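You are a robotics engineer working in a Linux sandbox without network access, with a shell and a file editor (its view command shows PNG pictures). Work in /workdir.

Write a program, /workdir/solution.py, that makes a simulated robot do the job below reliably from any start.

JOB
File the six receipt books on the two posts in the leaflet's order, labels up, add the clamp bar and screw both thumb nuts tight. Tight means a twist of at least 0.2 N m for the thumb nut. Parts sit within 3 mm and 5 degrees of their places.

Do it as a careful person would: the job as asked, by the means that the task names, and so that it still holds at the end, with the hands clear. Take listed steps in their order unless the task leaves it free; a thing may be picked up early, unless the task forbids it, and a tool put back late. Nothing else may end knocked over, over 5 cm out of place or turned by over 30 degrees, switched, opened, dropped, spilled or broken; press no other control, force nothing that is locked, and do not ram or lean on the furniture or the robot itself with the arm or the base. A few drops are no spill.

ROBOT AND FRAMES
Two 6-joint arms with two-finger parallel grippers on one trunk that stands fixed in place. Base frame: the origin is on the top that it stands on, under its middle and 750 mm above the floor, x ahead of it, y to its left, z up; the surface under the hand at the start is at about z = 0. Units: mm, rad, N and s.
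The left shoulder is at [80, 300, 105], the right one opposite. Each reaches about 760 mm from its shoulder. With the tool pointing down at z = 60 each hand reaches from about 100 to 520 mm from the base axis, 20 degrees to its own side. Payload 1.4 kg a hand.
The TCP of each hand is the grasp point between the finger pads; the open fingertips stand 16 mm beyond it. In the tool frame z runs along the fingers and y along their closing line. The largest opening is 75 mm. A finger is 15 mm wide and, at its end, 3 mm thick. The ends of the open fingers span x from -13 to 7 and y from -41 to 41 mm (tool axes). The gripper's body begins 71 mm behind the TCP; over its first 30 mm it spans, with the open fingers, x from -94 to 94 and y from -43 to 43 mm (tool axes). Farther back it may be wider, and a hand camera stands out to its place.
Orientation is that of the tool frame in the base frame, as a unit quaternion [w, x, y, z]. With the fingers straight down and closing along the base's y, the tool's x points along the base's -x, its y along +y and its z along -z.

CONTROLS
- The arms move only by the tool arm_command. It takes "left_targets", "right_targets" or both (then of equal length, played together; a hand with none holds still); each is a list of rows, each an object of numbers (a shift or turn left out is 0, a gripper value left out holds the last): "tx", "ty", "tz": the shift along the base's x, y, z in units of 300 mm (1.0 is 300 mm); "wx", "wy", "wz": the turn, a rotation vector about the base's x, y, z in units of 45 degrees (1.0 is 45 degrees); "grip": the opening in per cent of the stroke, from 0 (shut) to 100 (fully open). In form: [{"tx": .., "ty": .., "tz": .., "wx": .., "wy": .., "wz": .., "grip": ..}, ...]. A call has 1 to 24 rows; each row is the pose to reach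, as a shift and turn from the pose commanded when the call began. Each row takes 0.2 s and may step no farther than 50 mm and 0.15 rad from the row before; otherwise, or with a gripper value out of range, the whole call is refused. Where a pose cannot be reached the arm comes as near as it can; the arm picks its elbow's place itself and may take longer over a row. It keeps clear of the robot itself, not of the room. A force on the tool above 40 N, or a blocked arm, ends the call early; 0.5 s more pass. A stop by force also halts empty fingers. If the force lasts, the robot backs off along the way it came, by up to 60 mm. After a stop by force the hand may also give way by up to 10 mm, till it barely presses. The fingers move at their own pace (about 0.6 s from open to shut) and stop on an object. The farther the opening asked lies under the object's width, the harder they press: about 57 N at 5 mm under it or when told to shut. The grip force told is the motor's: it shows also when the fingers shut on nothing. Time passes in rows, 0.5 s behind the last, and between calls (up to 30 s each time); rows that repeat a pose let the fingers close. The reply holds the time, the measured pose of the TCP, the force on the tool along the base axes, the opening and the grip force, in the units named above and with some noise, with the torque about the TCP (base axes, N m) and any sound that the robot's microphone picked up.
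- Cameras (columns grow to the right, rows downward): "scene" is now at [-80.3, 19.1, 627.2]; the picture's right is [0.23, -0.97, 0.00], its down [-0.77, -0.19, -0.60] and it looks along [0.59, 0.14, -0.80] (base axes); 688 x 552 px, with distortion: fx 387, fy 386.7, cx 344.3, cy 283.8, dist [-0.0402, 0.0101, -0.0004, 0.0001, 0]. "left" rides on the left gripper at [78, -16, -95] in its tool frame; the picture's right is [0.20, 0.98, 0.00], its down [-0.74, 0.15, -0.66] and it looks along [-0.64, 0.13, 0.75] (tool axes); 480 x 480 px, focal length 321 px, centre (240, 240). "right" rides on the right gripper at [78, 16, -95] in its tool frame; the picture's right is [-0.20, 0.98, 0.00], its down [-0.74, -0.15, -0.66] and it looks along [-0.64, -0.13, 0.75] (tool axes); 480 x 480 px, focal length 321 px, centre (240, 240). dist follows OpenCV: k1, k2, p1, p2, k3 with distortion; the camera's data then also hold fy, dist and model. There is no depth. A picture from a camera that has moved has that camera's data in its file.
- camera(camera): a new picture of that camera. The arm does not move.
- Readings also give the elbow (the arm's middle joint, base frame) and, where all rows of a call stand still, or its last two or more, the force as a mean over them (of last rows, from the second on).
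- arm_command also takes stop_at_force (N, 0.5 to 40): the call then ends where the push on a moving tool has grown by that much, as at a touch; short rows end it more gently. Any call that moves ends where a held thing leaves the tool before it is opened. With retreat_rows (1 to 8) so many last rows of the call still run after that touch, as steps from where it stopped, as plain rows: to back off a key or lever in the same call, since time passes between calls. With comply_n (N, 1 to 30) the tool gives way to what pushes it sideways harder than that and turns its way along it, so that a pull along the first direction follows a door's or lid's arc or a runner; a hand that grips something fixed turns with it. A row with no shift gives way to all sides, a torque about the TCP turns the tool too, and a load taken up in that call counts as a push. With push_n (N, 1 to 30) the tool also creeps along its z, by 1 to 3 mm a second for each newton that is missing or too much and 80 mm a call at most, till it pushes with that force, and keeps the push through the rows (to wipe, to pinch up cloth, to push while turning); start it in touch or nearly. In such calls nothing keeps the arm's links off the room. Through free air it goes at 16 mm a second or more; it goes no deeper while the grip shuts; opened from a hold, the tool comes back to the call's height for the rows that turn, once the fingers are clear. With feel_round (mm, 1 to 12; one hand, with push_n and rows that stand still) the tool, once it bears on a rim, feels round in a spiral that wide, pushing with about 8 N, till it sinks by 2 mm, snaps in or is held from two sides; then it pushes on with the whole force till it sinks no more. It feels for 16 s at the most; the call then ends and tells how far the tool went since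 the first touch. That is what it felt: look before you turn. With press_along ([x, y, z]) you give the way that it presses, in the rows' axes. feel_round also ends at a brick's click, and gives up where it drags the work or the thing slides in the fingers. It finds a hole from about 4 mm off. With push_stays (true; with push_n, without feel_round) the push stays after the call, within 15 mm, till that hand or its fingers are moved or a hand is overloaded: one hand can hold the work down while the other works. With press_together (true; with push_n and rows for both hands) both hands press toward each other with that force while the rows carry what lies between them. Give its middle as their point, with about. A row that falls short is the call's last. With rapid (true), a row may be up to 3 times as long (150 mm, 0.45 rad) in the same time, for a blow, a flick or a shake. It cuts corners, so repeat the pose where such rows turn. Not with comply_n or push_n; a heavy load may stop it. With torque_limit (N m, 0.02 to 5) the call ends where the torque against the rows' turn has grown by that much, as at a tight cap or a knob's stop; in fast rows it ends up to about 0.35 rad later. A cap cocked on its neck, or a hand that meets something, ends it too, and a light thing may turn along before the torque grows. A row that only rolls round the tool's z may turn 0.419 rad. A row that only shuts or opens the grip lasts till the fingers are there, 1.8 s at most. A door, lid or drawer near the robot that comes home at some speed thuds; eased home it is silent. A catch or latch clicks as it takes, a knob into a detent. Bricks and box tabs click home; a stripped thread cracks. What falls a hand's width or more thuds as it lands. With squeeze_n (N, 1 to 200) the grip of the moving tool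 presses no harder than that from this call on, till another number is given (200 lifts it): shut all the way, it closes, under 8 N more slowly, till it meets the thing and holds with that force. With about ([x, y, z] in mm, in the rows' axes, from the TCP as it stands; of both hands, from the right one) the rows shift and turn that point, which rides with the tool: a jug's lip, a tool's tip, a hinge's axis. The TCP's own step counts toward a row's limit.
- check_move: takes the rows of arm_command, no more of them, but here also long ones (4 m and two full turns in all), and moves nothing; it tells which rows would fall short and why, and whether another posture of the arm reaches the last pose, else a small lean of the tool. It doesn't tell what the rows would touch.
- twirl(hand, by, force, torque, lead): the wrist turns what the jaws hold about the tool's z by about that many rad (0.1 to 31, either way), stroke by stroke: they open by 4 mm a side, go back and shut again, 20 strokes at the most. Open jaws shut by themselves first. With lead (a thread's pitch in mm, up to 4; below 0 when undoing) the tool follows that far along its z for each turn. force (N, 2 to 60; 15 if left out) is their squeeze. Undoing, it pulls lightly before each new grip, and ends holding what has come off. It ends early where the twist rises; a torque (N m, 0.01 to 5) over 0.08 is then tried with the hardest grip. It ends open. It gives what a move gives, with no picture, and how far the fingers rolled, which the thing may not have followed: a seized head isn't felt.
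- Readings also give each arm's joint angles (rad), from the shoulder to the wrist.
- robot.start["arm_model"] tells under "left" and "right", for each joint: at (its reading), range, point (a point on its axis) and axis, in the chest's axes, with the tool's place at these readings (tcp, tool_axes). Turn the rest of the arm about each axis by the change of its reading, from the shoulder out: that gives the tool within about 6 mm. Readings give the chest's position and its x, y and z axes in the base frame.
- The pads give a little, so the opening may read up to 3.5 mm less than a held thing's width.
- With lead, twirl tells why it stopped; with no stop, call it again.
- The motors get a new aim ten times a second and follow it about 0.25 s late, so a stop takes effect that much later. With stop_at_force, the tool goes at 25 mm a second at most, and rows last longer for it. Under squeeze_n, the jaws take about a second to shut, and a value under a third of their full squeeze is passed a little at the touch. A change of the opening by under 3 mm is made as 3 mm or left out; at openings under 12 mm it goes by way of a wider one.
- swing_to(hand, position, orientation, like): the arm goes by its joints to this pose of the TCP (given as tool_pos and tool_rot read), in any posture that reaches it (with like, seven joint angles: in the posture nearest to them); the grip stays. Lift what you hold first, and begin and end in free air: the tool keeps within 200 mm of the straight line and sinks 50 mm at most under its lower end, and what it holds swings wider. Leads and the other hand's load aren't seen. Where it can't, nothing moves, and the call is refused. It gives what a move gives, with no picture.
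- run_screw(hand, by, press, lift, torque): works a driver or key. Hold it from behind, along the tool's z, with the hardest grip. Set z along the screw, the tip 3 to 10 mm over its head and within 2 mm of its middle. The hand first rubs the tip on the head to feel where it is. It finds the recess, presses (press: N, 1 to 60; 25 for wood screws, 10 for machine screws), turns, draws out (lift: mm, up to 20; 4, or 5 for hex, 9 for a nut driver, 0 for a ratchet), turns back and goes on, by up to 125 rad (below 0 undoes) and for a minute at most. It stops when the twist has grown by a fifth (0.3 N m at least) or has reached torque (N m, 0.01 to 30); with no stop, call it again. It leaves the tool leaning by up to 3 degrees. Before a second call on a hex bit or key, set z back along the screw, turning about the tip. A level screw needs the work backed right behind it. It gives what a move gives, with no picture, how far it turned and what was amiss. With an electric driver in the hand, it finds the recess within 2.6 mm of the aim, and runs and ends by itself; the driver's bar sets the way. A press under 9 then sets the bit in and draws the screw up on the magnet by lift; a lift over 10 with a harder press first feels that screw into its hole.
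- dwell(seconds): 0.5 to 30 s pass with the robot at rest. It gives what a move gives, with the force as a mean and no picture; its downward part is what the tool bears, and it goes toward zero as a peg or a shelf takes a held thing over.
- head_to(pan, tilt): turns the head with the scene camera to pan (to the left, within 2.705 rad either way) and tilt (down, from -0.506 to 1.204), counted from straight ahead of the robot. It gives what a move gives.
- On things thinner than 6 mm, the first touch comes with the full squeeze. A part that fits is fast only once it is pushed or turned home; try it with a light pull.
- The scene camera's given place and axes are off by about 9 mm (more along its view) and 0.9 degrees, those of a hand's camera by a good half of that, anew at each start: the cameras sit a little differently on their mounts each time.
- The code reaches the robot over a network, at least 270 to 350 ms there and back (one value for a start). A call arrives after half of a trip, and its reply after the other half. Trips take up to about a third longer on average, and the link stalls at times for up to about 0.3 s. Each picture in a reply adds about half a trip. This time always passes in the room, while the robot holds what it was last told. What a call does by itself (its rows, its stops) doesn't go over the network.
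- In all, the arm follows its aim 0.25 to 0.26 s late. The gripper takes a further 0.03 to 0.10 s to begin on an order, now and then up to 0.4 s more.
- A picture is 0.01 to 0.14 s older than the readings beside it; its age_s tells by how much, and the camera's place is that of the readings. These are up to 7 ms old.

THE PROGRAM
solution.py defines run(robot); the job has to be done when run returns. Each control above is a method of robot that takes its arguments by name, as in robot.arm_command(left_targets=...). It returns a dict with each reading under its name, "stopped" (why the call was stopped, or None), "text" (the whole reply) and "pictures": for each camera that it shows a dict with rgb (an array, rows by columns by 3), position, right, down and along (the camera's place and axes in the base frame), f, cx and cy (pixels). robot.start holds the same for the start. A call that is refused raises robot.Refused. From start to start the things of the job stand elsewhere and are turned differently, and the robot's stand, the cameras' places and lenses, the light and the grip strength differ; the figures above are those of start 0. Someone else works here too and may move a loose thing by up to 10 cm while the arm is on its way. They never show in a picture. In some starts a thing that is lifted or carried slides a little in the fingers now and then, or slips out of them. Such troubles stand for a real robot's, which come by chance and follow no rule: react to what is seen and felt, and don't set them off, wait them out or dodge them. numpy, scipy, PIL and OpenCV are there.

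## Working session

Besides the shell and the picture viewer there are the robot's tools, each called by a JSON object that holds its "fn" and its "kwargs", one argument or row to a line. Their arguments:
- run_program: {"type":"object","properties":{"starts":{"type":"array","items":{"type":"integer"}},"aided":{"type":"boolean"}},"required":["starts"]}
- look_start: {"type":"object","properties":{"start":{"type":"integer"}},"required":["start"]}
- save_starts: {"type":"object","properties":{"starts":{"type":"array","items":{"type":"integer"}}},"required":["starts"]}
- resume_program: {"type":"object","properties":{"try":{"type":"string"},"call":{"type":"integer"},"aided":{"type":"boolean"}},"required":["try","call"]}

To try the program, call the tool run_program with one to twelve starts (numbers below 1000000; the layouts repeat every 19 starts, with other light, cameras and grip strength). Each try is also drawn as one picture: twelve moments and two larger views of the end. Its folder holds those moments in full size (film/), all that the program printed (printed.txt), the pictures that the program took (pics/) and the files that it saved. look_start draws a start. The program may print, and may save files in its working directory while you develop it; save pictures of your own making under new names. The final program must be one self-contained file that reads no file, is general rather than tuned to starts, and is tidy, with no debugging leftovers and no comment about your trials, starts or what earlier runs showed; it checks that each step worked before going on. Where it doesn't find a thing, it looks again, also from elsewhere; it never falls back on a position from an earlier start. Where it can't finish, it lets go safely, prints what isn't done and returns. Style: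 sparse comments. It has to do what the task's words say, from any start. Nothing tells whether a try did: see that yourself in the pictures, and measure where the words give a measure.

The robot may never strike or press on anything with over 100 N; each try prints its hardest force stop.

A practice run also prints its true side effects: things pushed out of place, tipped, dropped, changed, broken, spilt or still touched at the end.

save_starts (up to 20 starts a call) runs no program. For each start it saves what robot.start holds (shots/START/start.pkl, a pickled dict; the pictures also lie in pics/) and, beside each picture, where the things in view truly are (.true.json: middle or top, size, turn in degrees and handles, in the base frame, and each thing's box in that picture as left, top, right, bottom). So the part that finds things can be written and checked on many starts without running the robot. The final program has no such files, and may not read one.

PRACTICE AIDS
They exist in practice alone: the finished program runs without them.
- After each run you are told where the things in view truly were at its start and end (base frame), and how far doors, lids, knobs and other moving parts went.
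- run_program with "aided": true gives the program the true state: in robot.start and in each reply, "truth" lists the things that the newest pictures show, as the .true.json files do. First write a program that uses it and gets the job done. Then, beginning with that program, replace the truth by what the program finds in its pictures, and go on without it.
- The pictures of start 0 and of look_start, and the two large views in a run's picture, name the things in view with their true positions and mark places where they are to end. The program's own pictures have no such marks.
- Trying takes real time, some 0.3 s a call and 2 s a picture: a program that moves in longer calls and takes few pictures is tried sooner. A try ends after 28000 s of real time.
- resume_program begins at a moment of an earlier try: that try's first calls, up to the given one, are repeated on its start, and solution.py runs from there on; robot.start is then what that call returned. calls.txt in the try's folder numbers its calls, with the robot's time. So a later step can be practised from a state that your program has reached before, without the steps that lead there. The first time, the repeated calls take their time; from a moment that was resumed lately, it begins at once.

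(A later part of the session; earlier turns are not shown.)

View /workdir/pics/m0.png

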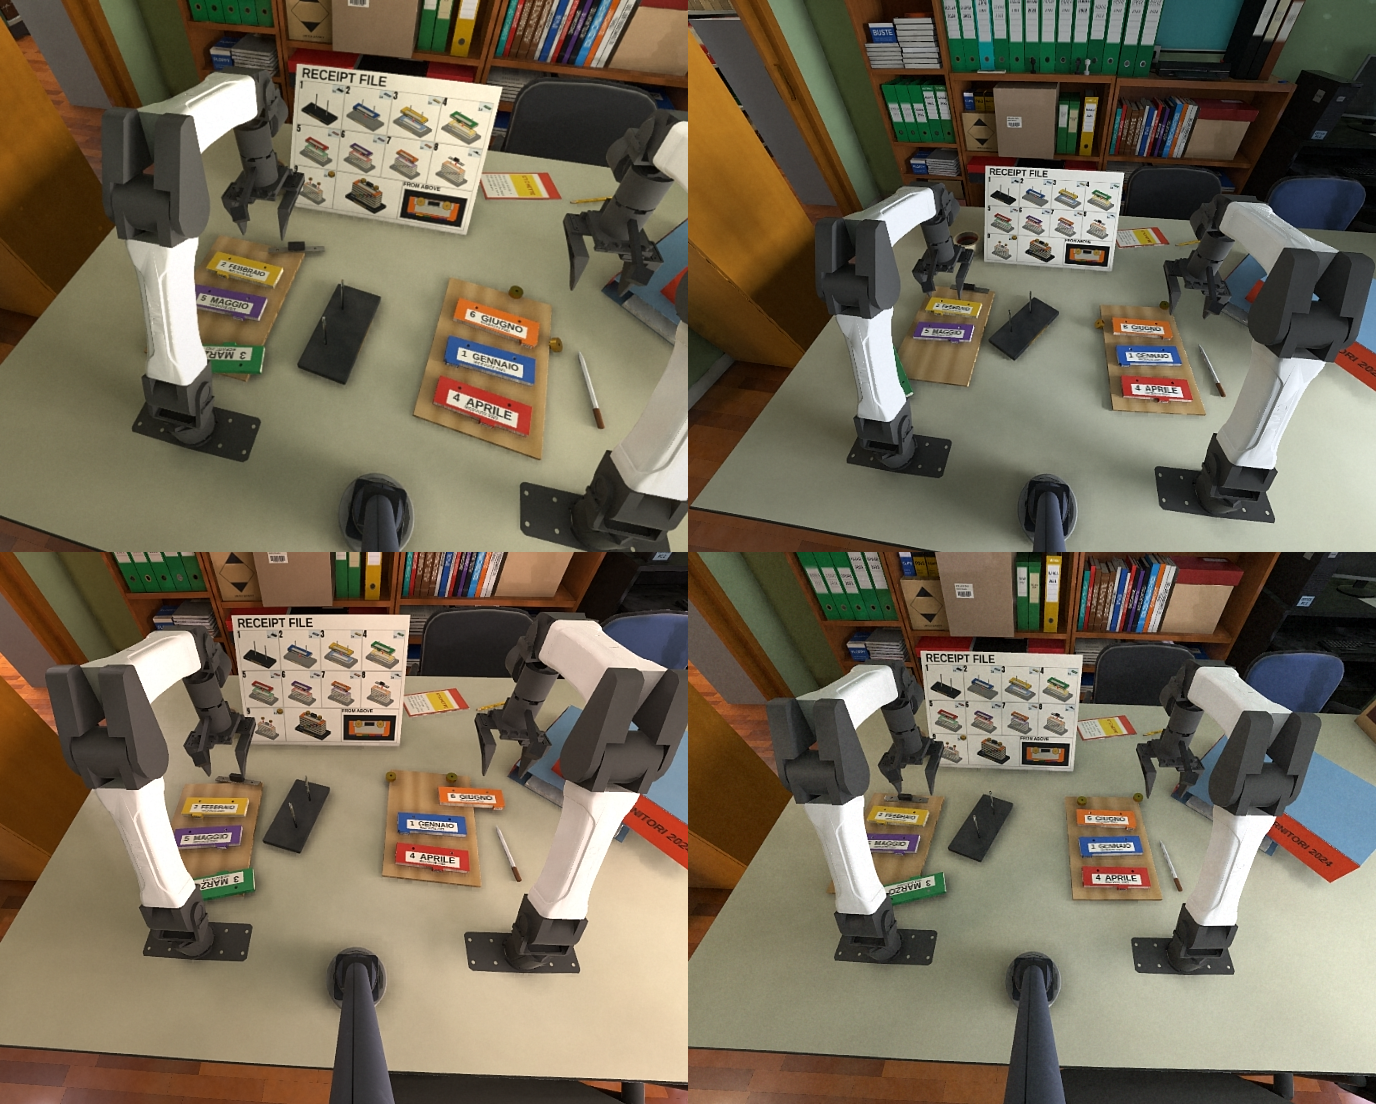

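```bash
cd /workdir; python3 -c "
import cv2,numpy as np
im=cv2.imread('shots/0/pics/000_scene.png')
cv2.imwrite('pics/leaf.png',cv2.resize(im[55:245,280:510],None,fx=5,fy=5,interpolation=cv2.INTER_CUBIC))
"
```

```text
(no output)
```

View /workdir/pics/leaf.png

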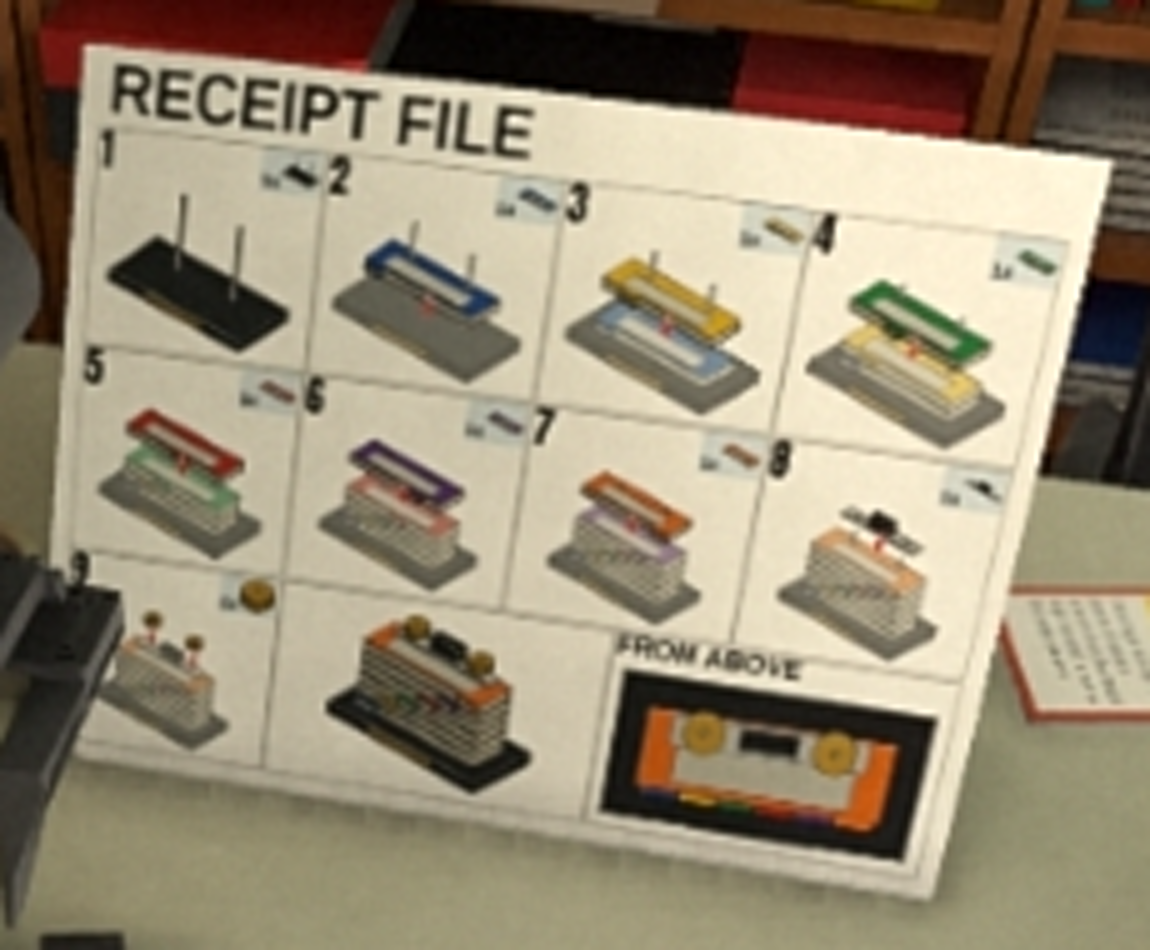

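View /workdir/pics/m1.png

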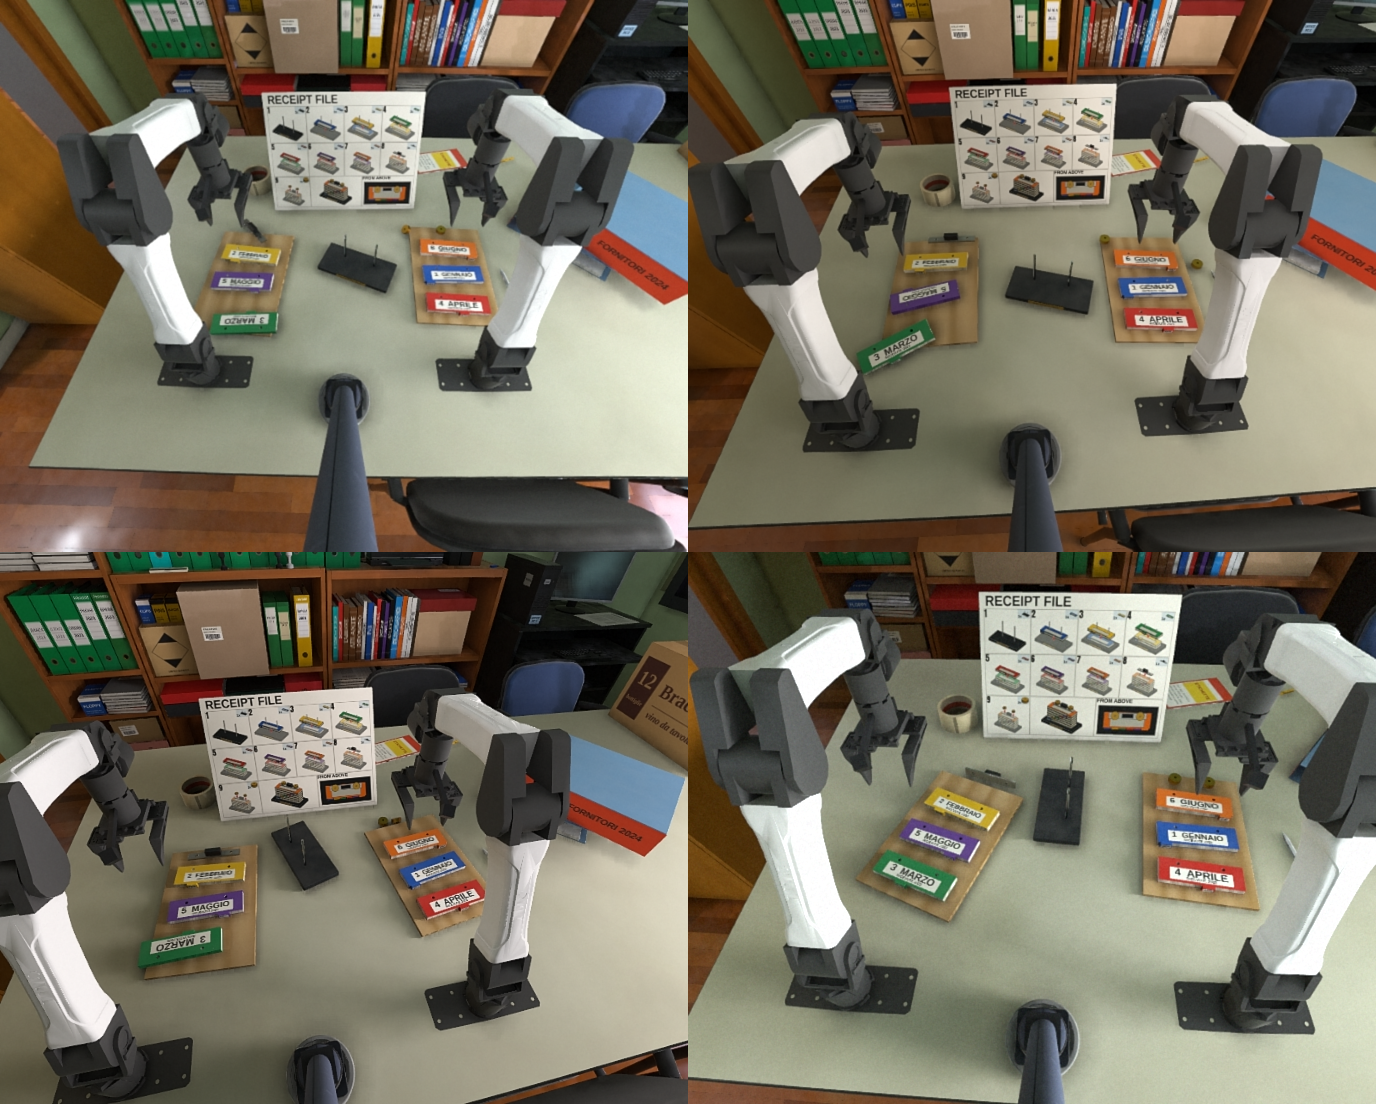

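View /workdir/pics/m2.png

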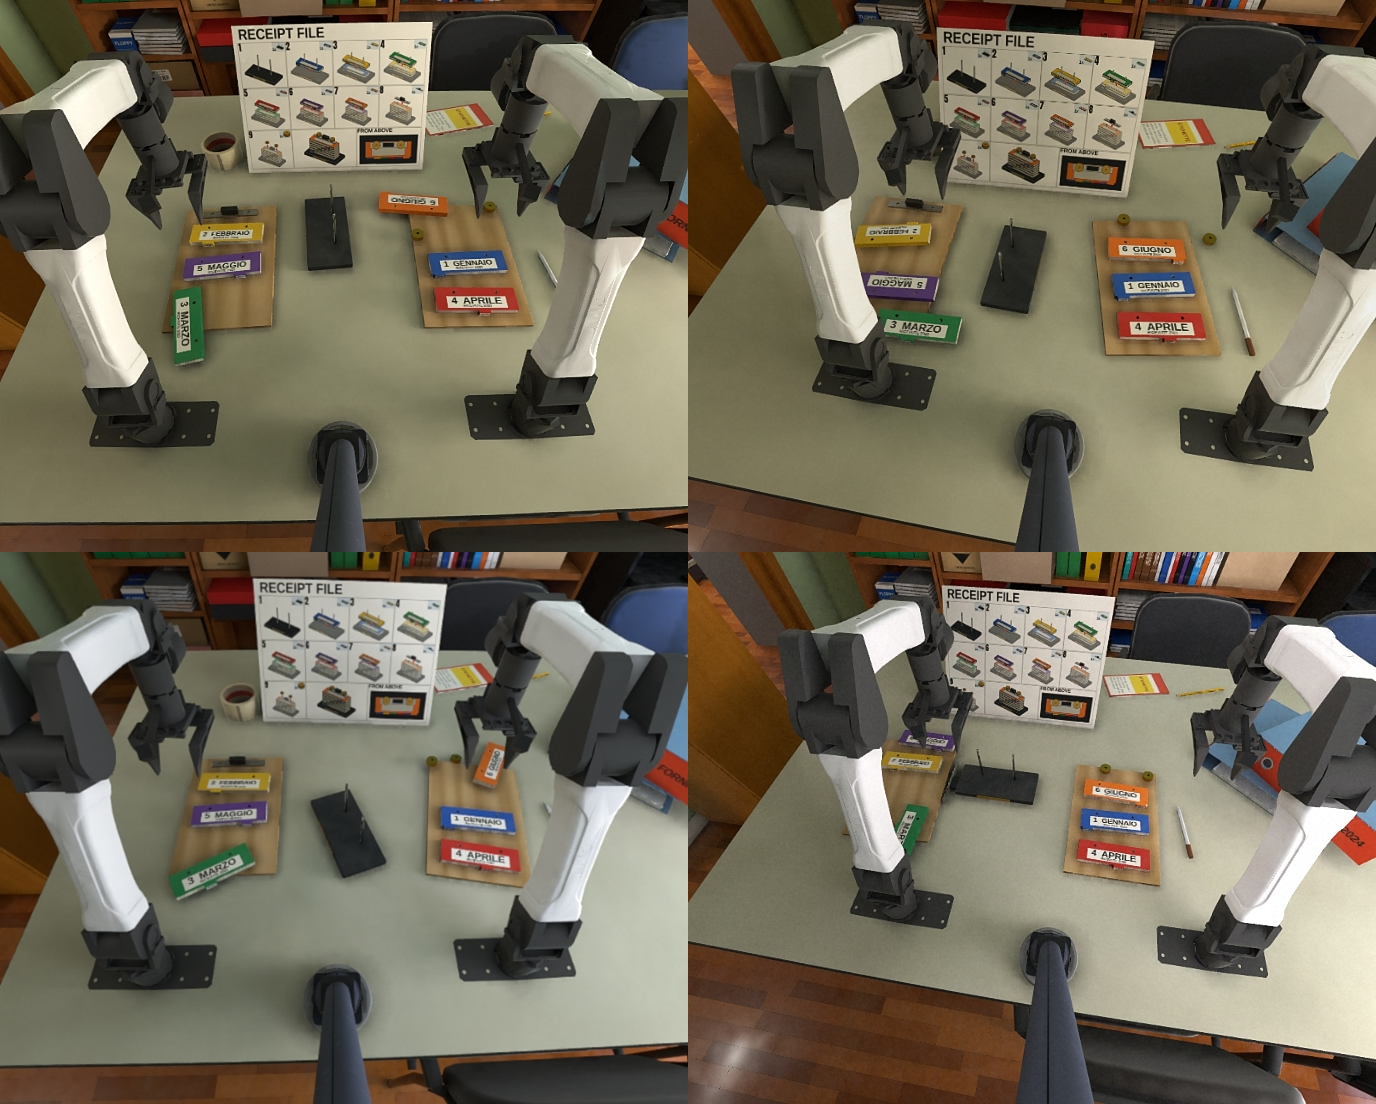

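View /workdir/pics/m3.png

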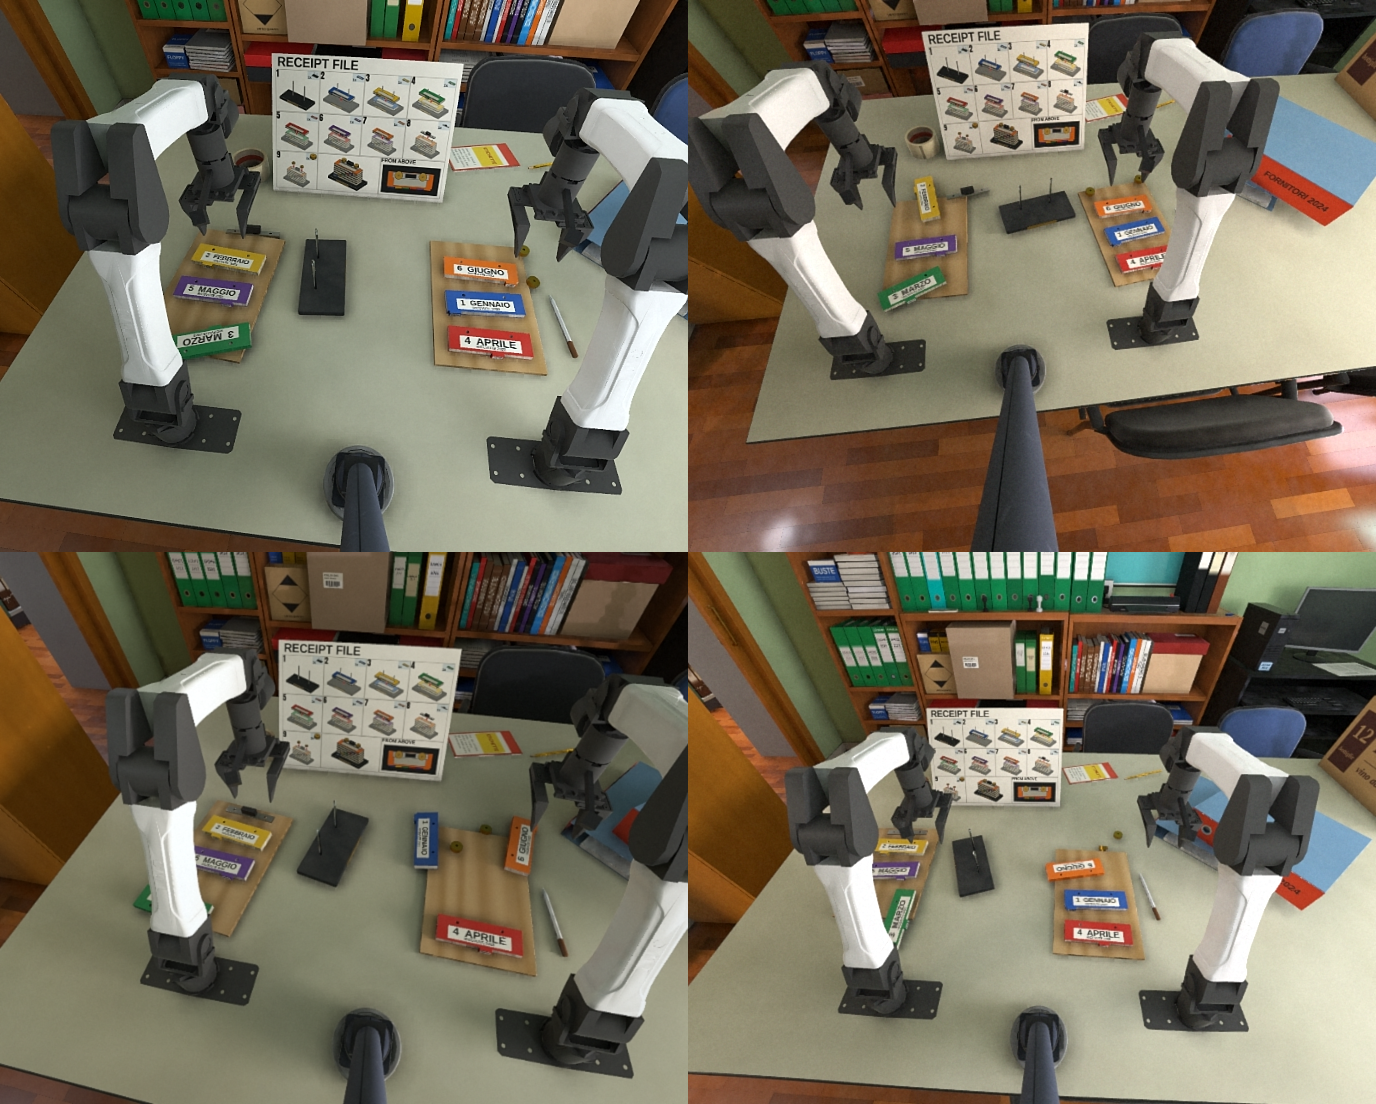

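View /workdir/pics/m4.png

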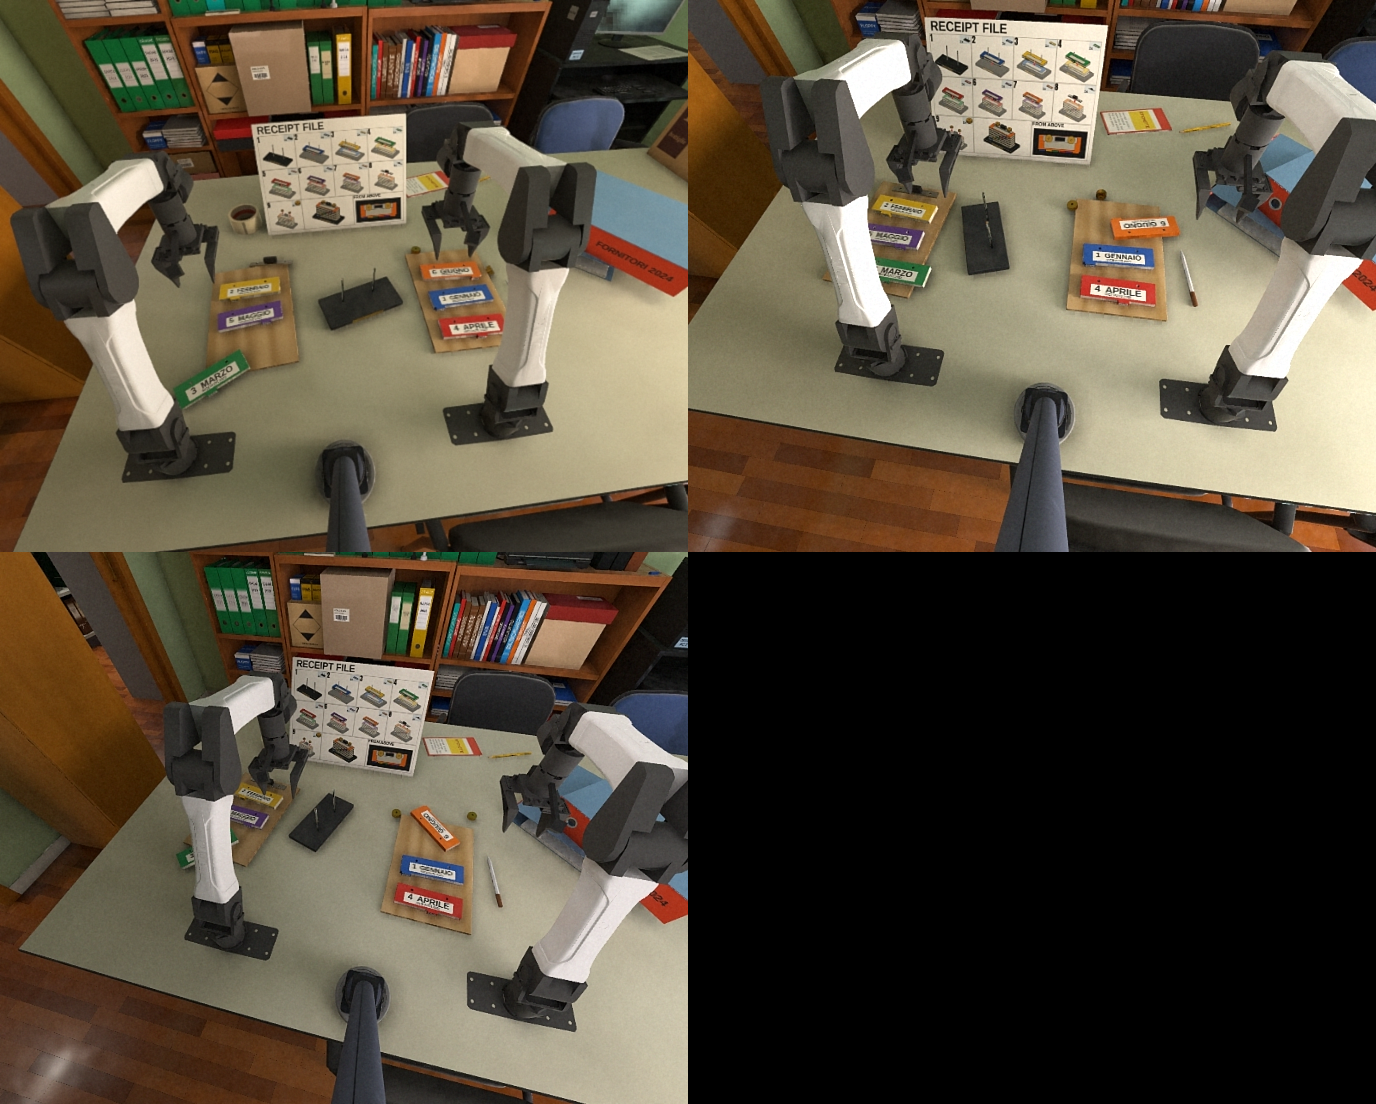

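```bash
mkdir -p /workdir/dev && cd /workdir && cat > dev/lib0.py <<'EOF'
import numpy as np, cv2, pickle, time
from scipy.spatial.transform import Rotation as Rot

def quat(q): return Rot.from_quat([q[1], q[2], q[3], q[0]]).as_matrix()
def rv(v): return Rot.from_rotvec(v).as_matrix()
def logr(R): return Rot.from_matrix(R).as_rotvec()
DOWN = np.diag([-1.0, 1.0, -1.0])
def down(yaw, pitch=0.0):
    return rv([0, 0, yaw]) @ rv([0, pitch, 0]) @ DOWN

class Bot:
    def __init__(s, robot):
        s.r = robot; s.last = robot.start; s.log = []
    def pose(s, h):
        return np.array(s.last[h + '_tool_pos']), quat(s.last[h + '_tool_rot'])
    def keep(s, kind, rep, extra=None):
        s.last = {**s.last, **rep}
        s.log.append((kind, extra, rep))
        return rep
    def shift(s, h, d, w=(0, 0, 0), grip=None, n=None, hold=0, step=35, **kw):
        d = np.array(d, float); w = np.array(w, float)
        if n is None: n = max(1, int(np.ceil(max(np.linalg.norm(d) / step, np.linalg.norm(w) / 0.13))))
        rows = []
        for i in list(range(1, n + 1)) + [n] * hold:
            a = i / n
            r = dict(zip(['tx', 'ty', 'tz', 'wx', 'wy', 'wz'], map(float, np.r_[d * a / 300, w * a / (np.pi / 4)])))
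            if grip is not None: r['grip'] = grip
            rows.append(r)
        return s.keep('move', s.r.arm_command(**{h + '_targets': rows}, **kw), (h, d, w, grip, kw))
    def goto(s, h, p, R, it=1, **kw):
        for _ in range(it):
            p0, R0 = s.pose(h)
            d = np.array(p) - p0; w = logr(R @ R0.T)
            k = int(np.ceil(max(np.linalg.norm(d) / 35, np.linalg.norm(w) / 0.13) / 22))
            for i in range(k): rep = s.shift(h, d / k, w / k, **kw)
        p0, R0 = s.pose(h)
        print('goto', h, np.round(p, 1), 'err', np.round(p0 - p, 1), np.round(np.degrees(logr(R0 @ R.T)), 1), rep['stopped'], 't', rep['time'])
        return rep
    def cam(s, c):
        return s.keep('cam', s.r.camera(camera=c), c)
    def save(s):
        pickle.dump((s.r.start, s.log), open('log.pkl', 'wb'))
EOF
cat dev/lib0.py > solution.py; cat >> solution.py <<'EOF'

def run(robot):
    b = Bot(robot)
    print(robot.start.keys())
    try:
        rep = b.shift('left', [0, 0, 80])
        print(rep['text'], rep.keys(), rep['pictures'].keys())
        rep = b.shift('right', [0, 0, 80])
        # base at (333,-30), yaw -112 in start 4
        b.goto('right', [380, -60, 150], down(np.radians(68)), it=2); rep = b.cam('right'); print(rep['text'], rep.keys()); print(rep.get('truth'))
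        b.goto('right', [345, -30, 125], down(np.radians(68)), it=2); b.cam('right')
        b.goto('right', [320, -50, 130], down(np.radians(-22), -0.5), it=2); b.cam('right')
        b.goto('right', [300, -274, 130], down(np.radians(0)), it=2); b.cam('right')
        b.goto('right', [307, -274, 50], down(np.radians(90)), it=2); b.cam('right')
        b.goto('right', [450, -220, 100], down(np.radians(0)), it=2); b.cam('right')
        b.goto('right', [462, -172, 50], down(np.radians(0)), it=2); b.cam('right')
        b.goto('right', [457, -267, 50], down(np.radians(0)), it=2); b.cam('right')
        b.goto('left', [457, 264, 70], down(np.radians(40)), it=2); b.cam('left')
        b.goto('left', [457, 264, 70], down(np.radians(-50)), it=2); b.cam('left')
        b.goto('left', [400, 264, 200], down(np.radians(0)), it=2); b.cam('left')
        for d in ([1,0,0],[1,0,0],[1,0,0],[1,0,0],[-1,0,0],[-1,0,0],[-1,0,0],[-1,0,0],[-1,0,0],[-1,0,0],[0,1,0],[0,1,0],[0,1,0],[0,1,0],[0,-1,0],[0,-1,0],[0,-1,0],[0,-1,0],[0,-1,0],[0,-1,0],[0,0,1],[0,0,1],[0,0,1],[0,0,1],[0,0,-1],[0,0,-1],[0,0,-1],[0,0,-1],[0,0,-1],[0,0,-1]):
            rep = b.shift('left', np.array(d) * 2.0)
            print(d, rep['left_tool_pos'], np.round(np.degrees(logr(b.pose('left')[1] @ DOWN.T)), 2), rep['left_wrist_force'], rep['left_joint angles'], rep['time'])
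    finally:
        b.save()
EOF
```

```text
(no output)
```

{"fn": "run_program", "kwargs": {
  "starts": [4],
  "aided": true
}}

```text
start 4: the program ran to its end; ended at 75 s after 65 calls; force stops 0; side effects: none; picture: runs/003_start4/film.png
truly, at the start (base frame, mm): post file base middle [333.0, -30.0, 51.0], turned -112.0 degrees; january receipt book middle [307.0, -274.0, 14.0], turned -90.0 degrees; february receipt book middle [362.0, 253.0, 14.0], turned -96.0 degrees; march receipt book middle [169.0, 231.0, 14.0], turned 93.0 degrees; april receipt book middle [222.0, -271.0, 14.0], turned -93.0 degrees; may receipt book middle [278.0, 259.0, 14.0], turned -91.0 degrees; june receipt book middle [390.0, -277.0, 14.0], turned -94.0 degrees; clamp bar middle [457.0, 264.0, 17.0], turned 40.0 degrees; thumb nut middle [462.0, -172.0, 11.0], turned 173.0 degrees; thumb nut middle [457.0, -267.0, 16.0], turned -175.0 degrees; right receipt board middle [324.0, -274.0, 4.0], turned -92.0 degrees; left receipt board middle [296.0, 258.0, 4.0], turned -94.0 degrees; ballpoint pen middle [271.0, -420.0, 4.0], turned -172.0 degrees; tape roll middle [655.0, 285.0, 24.0], turned 180.0 degrees; receipt file leaflet middle [645.0, 8.0, 133.0], turned -88.0 degrees; label packet middle [795.0, -320.0, 2.0], turned -166.0 degrees
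truly, at the end (base frame, mm): post file base middle [333.0, -30.0, 51.0], turned -112.0 degrees; january receipt book middle [307.0, -274.0, 14.0], turned -90.0 degrees; february receipt book middle [362.0, 253.0, 14.0], turned -96.0 degrees; march receipt book middle [169.0, 231.0, 14.0], turned 93.0 degrees; april receipt book middle [222.0, -271.0, 14.0], turned -93.0 degrees; may receipt book middle [278.0, 259.0, 14.0], turned -91.0 degrees; june receipt book middle [390.0, -277.0, 14.0], turned -94.0 degrees; clamp bar middle [457.0, 264.0, 17.0], turned 40.0 degrees; thumb nut middle [462.0, -172.0, 11.0], turned 173.0 degrees; thumb nut middle [457.0, -267.0, 16.0], turned -175.0 degrees; right receipt board middle [324.0, -274.0, 4.0], turned -92.0 degrees; left receipt board middle [296.0, 258.0, 4.0], turned -94.0 degrees; tape roll middle [655.0, 285.0, 24.0], turned 180.0 degrees; receipt file leaflet middle [645.0, 8.0, 133.0], turned -88.0 degrees; label packet middle [795.0, -320.0, 2.0], turned -166.0 degrees; pencil middle [789.0, -517.0, 3.0], turned -68.0 degrees
5] [  0.12  -0.23 -23.32] [3.3, -0.7, 1.6] [0.133, 0.543, 0.0, 1.073, 1.522, 1.573, -0.274] 55.5
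[0, 1, 0] [420.5, 266.3, 139.5] [  0.23  -0.12 -23.18] [3.5, -0.9, 1.6] [0.127, 0.541, 0.0, 1.077, 1.52, 1.573, -0.278] 56.5
[0, 1, 0] [420.4, 268.3, 139.8] [  0.12  -0.23 -23.18] [1.8, -0.7, 0.5] [0.122, 0.538, 0.0, 1.079, 1.52, 1.574, -0.283] 57.6
[0, 1, 0] [420.7, 270.2, 139.7] [  0.12  -0.23 -23.18] [1.2, -0.3, 0.5] [0.119, 0.538, 0.0, 1.079, 1.52, 1.574, -0.286] 58.6
[0, -1, 0] [420.5, 268.3, 140.0] [  0.12  -0.23 -23.43] [6.8, -0.2, 2.6] [0.122, 0.538, 0.0, 1.079, 1.52, 1.574, -0.286] 59.6
[0, -1, 0] [420.7, 268.2, 140.1] [  0.12  -0.23 -23.32] [-0.7, -0.2, -0.9] [0.122, 0.539, 0.0, 1.077, 1.52, 1.574, -0.284] 60.6
[0, -1, 0] [421.6, 266.4, 141.3] [  0.23  -0.58 -23.32] [-1.6, -0.1, -0.8] [0.127, 0.539, 0.0, 1.072, 1.52, 1.573, -0.279] 61.6
[0, -1, 0] [421.0, 264.6, 140.8] [  0.23  -0.58 -23.32] [3.4, 0.2, 0.7] [0.133, 0.538, 0.0, 1.075, 1.518, 1.573, -0.276] 62.6
[0, -1, 0] [420.9, 262.9, 140.6] [  0.23  -0.58 -23.32] [1.8, 0.2, 0.4] [0.136, 0.538, 0.0, 1.075, 1.518, 1.573, -0.271] 63.6
[0, -1, 0] [420.6, 260.5, 140.4] [  0.23  -0.58 -23.32] [0.8, 0.8, -0.1] [0.141, 0.538, 0.0, 1.075, 1.518, 1.573, -0.265] 64.6
[0, 0, 1] [421.0, 260.0, 143.0] [  0.12  -0.69 -23.32] [3.6, 0.1, 0.7] [0.143, 0.539, 0.0, 1.065, 1.525, 1.573, -0.264] 65.6
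[0, 0, 1] [420.7, 260.3, 143.0] [  0.12  -0.69 -23.32] [-0.7, 0.7, -1.4] [0.141, 0.539, 0.0, 1.065, 1.525, 1.573, -0.265] 66.6
[0, 0, 1] [420.2, 260.3, 144.4] [  0.23  -0.69 -23.32] [-1.2, 2.3, -2.1] [0.143, 0.539, 0.0, 1.058, 1.534, 1.573, -0.264] 67.6
[0, 0, 1] [420.5, 260.2, 144.3] [  0.23  -0.69 -23.32] [-1.5, 0.4, -1.1] [0.143, 0.539, 0.0, 1.058, 1.532, 1.573, -0.264] 68.6
[0, 0, -1] [420.2, 260.4, 143.9] [  0.23  -0.69 -23.32] [2.0, -0.5, 2.0] [0.143, 0.539, 0.0, 1.061, 1.531, 1.573, -0.264] 69.6
[0, 0, -1] [419.1, 260.1, 140.5] [  0.23  -0.81 -23.18] [10.5, -0.7, 4.2] [0.143, 0.529, 0.0, 1.089, 1.511, 1.574, -0.26] 70.6
[0, 0, -1] [419.5, 260.5, 138.9] [  0.12  -0.69 -23.07] [10.3, -1.2, 4.7] [0.141, 0.527, 0.0, 1.098, 1.503, 1.573, -0.262] 71.6
[0, 0, -1] [419.3, 260.0, 135.5] [  0.23  -0.58 -23.18] [3.3, 0.4, 1.7] [0.143, 0.527, 0.0, 1.112, 1.492, 1.573, -0.262] 72.6
[0, 0, -1] [419.9, 260.3, 134.6] [  0.23  -0.69 -23.07] [2.2, -0.3, 1.2] [0.141, 0.527, 0.0, 1.115, 1.487, 1.573, -0.262] 73.6
[0, 0, -1] [420.1, 259.9, 131.8] [  0.23  -0.69 -23.07] [3.0, -0.5, 2.0] [0.143, 0.525, 0.0, 1.129, 1.475, 1.573, -0.26] 74.6
```

```bash
cd /workdir/runs/003_start4; ls . pics; head -c 6000 printed.txt; head -20 calls.txt
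```

```text
.:
calls.txt
film
film.png
log.pkl
pics
printed.txt
solution.py

pics:
000_left.json
000_left.png
000_right.json
000_right.png
000_scene.json
000_scene.png
006_right.json
006_right.png
009_right.json
009_right.png
013_right.json
013_right.png
016_right.json
016_right.png
020_right.json
020_right.png
024_right.json
024_right.png
027_right.json
027_right.png
031_right.json
031_right.png
034_left.json
034_left.png
038_left.json
038_left.png
041_left.json
041_left.png
dict_keys(['stopped', 'text', 'time', 'left_tool_pos', 'left_tool_rot', 'left_wrist_force', 'left_ft_torque', 'left_opening', 'left_grasp_force', 'left_joint angles', 'left_elbow', 'right_tool_pos', 'right_tool_rot', 'right_wrist_force', 'right_ft_torque', 'right_opening', 'right_grasp_force', 'right_joint angles', 'right_elbow', 'chest position', 'chest axes', 'head pan, tilt', 'truth', 'pictures', 'arm_model'])
time: 1.1
left_tool_pos: [394.7, 296.3, 146.8]
left_tool_rot: [-0.012, 0.0, 1.0, -0.002]
left_wrist_force: [-2.1, 0.8, -0.5]
left_ft_torque: [0.0, -0.02, -0.02]
left_opening: 74.9
left_grasp_force: 0.0
left_joint angles: [0.009, 0.456, 0.0, 1.18, 1.531, 1.567, 0.009]
left_elbow: [195.8, 299.0, 341.9]
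left hand out of reach, approached as far as the arm can: row 2 (row 2: joint 4 at its end (1 is at the shoulder); short by 19.0 mm and 0.0 rad)
right_tool_pos: [397.6, -296.6, 118.3]
right_tool_rot: [-0.017, 0.001, 1.0, 0.002]
right_wrist_force: [-0.2, 0.0, -0.5]
right_ft_torque: [-0.04, 0.0, 0.01]
right_opening: 74.9
right_grasp_force: 0.0
right_joint angles: [0.007, 0.464, 0.0, 1.285, 1.428, 1.567, 0.007]
right_elbow: [198.0, -298.9, 340.9]
left joints allow a turn about the tool's z of: [2.094, -2.094]
chest position: [-0.0, 0.0, 104.8]
chest axes: [[1.0, 0.0, 0.0], [0.0, 1.0, 0.0], [0.0, 0.0, 1.0]]
head pan, tilt: [0.009, 1.03] dict_keys(['stopped', 'text', 'time', 'left_tool_pos', 'left_tool_rot', 'left_wrist_force', 'left_ft_torque', 'left_opening', 'left_grasp_force', 'left_joint angles', 'left_elbow', 'left hand out of reach, approached as far as the arm can', 'right_tool_pos', 'right_tool_rot', 'right_wrist_force', 'right_ft_torque', 'right_opening', 'right_grasp_force', 'right_joint angles', 'right_elbow', "left joints allow a turn about the tool's z of", 'chest position', 'chest axes', 'head pan, tilt', 'truth', 'pictures']) dict_keys([])
goto right [380 -60 150] err [  4.3 -95.2  -6. ] [  0.4   0.1 -27.6] None t 5.6
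taken dict_keys(['stopped', 'text', 'taken', 'truth', 'pictures'])
[{'name': 'post file base', 'centre': [333.0, -30.0, 51.0], 'size': [190.0, 90.0, 103.0], 'yaw': -112.0, 'tilt': 0, 'foot_top_z': [0.0, 103.0]}, {'name': 'january receipt book', 'centre': [307.0, -274.0, 14.0], 'size': [150.0, 53.0, 12.0], 'yaw': -90.0, 'tilt': 0, 'foot_top_z': [8.0, 20.0]}, {'name': 'february receipt book', 'centre': [362.0, 253.0, 14.0], 'size': [150.0, 53.0, 12.0], 'yaw': -96.0, 'tilt': 0, 'foot_top_z': [8.0, 20.0]}, {'name': 'march receipt book', 'centre': [169.0, 231.0, 14.0], 'size': [150.0, 53.0, 12.0], 'yaw': 93.0, 'tilt': 0, 'foot_top_z': [8.0, 20.0]}, {'name': 'april receipt book', 'centre': [222.0, -271.0, 14.0], 'size': [150.0, 53.0, 12.0], 'yaw': -93.0, 'tilt': 0, 'foot_top_z': [8.0, 20.0]}, {'name': 'may receipt book', 'centre': [278.0, 259.0, 14.0], 'size': [150.0, 53.0, 12.0], 'yaw': -91.0, 'tilt': 0, 'foot_top_z': [8.0, 20.0]}, {'name': 'june receipt book', 'centre': [390.0, -277.0, 14.0], 'size': [150.0, 53.0, 12.0], 'yaw': -94.0, 'tilt': 0, 'foot_top_z': [8.0, 20.0]}, {'name': 'clamp bar', 'centre': [457.0, 264.0, 17.0], 'size': [120.0, 18.0, 20.0], 'yaw': 40.0, 'tilt': 8, 'foot_top_z': [0.0, 33.0]}, {'name': 'thumb nut', 'centre': [462.0, -172.0, 11.0], 'size': [25.0, 25.0, 15.0], 'yaw': 173.0, 'tilt': 54, 'foot_top_z': [-7.0, 29.0]}, {'name': 'thumb nut', 'centre': [457.0, -267.0, 16.0], 'size': [25.0, 25.0, 15.0], 'yaw': -175.0, 'tilt': 0, 'foot_top_z': [8.0, 23.0]}, {'name': 'left receipt board', 'centre': [296.0, 258.0, 4.0], 'size': [200.0, 300.0, 8.0], 'yaw': -94.0, 'tilt': 0, 'foot_top_z': [0.0, 8.0]}, {'name': 'right receipt board', 'centre': [324.0, -274.0, 4.0], 'size': [200.0, 300.0, 8.0], 'yaw': -92.0, 'tilt': 0, 'foot_top_z': [0.0, 8.0]}, {'name': 'tape roll',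 'centre': [655.0, 285.0, 24.0], 'size': [92.0, 88.0, 48.0], 'yaw': 180.0, 'tilt': 0, 'foot_top_z': [0.0, 48.0]}, {'name': 'receipt file leaflet', 'centre': [645.0, 8.0, 133.0], 'size': [420.0, 193.0, 265.0], 'yaw': -88.0, 'tilt': 0, 'foot_top_z': [0.0, 265.0]}, {'name': 'ballpoint pen', 'centre': [271.0, -420.0, 4.0], 'size': [139.0, 8.0, 9.0], 'yaw': -172.0, 'tilt': 30, 'foot_top_z': [-2.0, 10.0]}]
goto right [345 -30 125] err [ 0.7 -2.9 -1. ] [ 0.3 -0.5  0.1] None t 8.7
goto right [320 -50 130] err [-0.2  0.6 -0.6] [-0.1  0.1  0.2] None t 13.5
goto right [ 300 -274  130] err [ 0.2 -0.1  0.7] [-0.3  0.1 -0.1] None t 17.1
goto right [ 307 -274   50] err [ 0.6  0.6 -0.7] [-0.  -0.2  0.2] None t 22.0
goto right [ 450 -220  100] err [0.7 0.9 0.7] [ 0.  -0.1 -0.3] None t 26.9
goto right [ 462 -172   50] err [-0.8  0.3 -0.5] [-0.1  0.3  0.1] None t 29.7
goto right [ 457 -267   50] err [-0.1 -0.8 -1.7] [-0.1  0.2 -0.1] None t 32.5
goto left [457 264  70] err [ 0.1 -1.3 -0.7] [ 0.   0.  -0.2] None t 36.0
goto left [457 264  70] err [-0.1  1.  -0.6] [0.  0.1 0.2] None t 41.0
goto left [400 264 200] err [ 26.2  -2.7 -59.6] [  0.2  -0.6 -23.3] None t 44.1
[1, 0, 0] [426.3, 261.8, 140.9] [  0.23  -0.46 -23.32] [-3.2, 0.0, -1.8] [0.136, 0.567, 0.0, 1.028, 1.538, 1.574, -0.271] 45.5
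[1, 0, 0] [427.7, 262.0, 140.1] [  0.23  -0.92 -23.43] [2.2, 0.4, 0.7] [0.136, 0.565, 0.0, 1.033, 1.527, 1.574, -0.271] 46.5
[1, 0, 0] [428.1, 262.1, 140.3] [  0.23  -0.92 -23.32] [-2.5, 1.4, -1.7] [0.136, 0.567, 0.0, 1.03, 1.529, 1.574, -0.271] 47.5
[1, 0, 0] [430.5, 262.8, 141.3] [  0.23  -1.15 -23.32] [3.5, -2.2, 1.7] [0.134, 0.574, 0.0, 1.016, 1.531, 1.574, -0.272] 48.5
[-1, 0, 0] [429.4, 262.6, 140.0] [  0.23  -0.92 -23.32] [3.1, -0.9, 1.1] [0.134, 0.572, 0.0, 1.023, 1.531, 1.574, -0.272] 49.5
[-1, 0, 0] [427.8, 262.4, 139.0] [  0.12  -0.69 -23.32] [-1.3, -0.5, -2.9] [0.134, 0.571, 0.0, 1.031, 1.529, 1.574, -0.272] 50.5
[-1, 0, 0] [426.9, 263.0, 139.2] [  0.23  -0.58 -23.32] [2.0, -0.5, -0.2] [0.134, 0.567, 0.0, 1.035, 1.531, 1.573, -0.272] 51.5
[-1, 0, 0] [425.5, 262.4, 139.8] [  0.23  -0.58 -23.32] [5.7, -1.0, 2.0] [0.134, 0.562, 0.0, 1.042, 1.529, 1.573, -0.272] 52.5
[-1, 0, 0] [422.5, 263.4, 139.9] [  0.12  -0.231 1.1 s arm_command
2 2.3 s arm_command
3 4.4 s arm_command
4 5.6 s arm_command
5 5.9 s camera
6 7.6 s arm_command
7 8.7 s arm_command
8 8.9 s camera
9 12.5 s arm_command
10 13.5 s arm_command
11 13.8 s camera
12 16.1 s arm_command
13 17.1 s arm_command
14 17.4 s camera
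15 21.0 s arm_command
16 22.0 s arm_command
17 22.3 s camera
18 25.9 s arm_command
19 26.9 s arm_command
20 27.1 s camera
```

```bash
cd /workdir; cat > dev/mont.py <<'EOF'
import sys,cv2,numpy as np
# usage: mont.py out cols scale files...
out,cols,sc=sys.argv[1],int(sys.argv[2]),float(sys.argv[3])
ims=[]
for f in sys.argv[4:]:
    im=cv2.imread(f); im=cv2.resize(im,None,fx=sc,fy=sc,interpolation=cv2.INTER_CUBIC if sc>1 else cv2.INTER_AREA)
    cv2.putText(im,f.split('/')[-1][:-4],(4,14),0,0.5,(0,255,255),1); ims.append(im)
H=max(i.shape[0] for i in ims);W=max(i.shape[1] for i in ims)
ims=[cv2.copyMakeBorder(i,0,H-i.shape[0],0,W-i.shape[1],0) for i in ims]
while len(ims)%cols: ims.append(ims[0]*0)
cv2.imwrite(out,np.vstack([np.hstack(ims[i:i+cols]) for i in range(0,len(ims),cols)]))
EOF
P=runs/003_start4/pics; python3 dev/mont.py pics/a.png 3 1 $P/009_right.png $P/013_right.png $P/016_right.png $P/020_right.png $P/024_right.png $P/027_right.png $P/031_right.png $P/034_left.png $P/038_left.png
```

```text
(no output)
```

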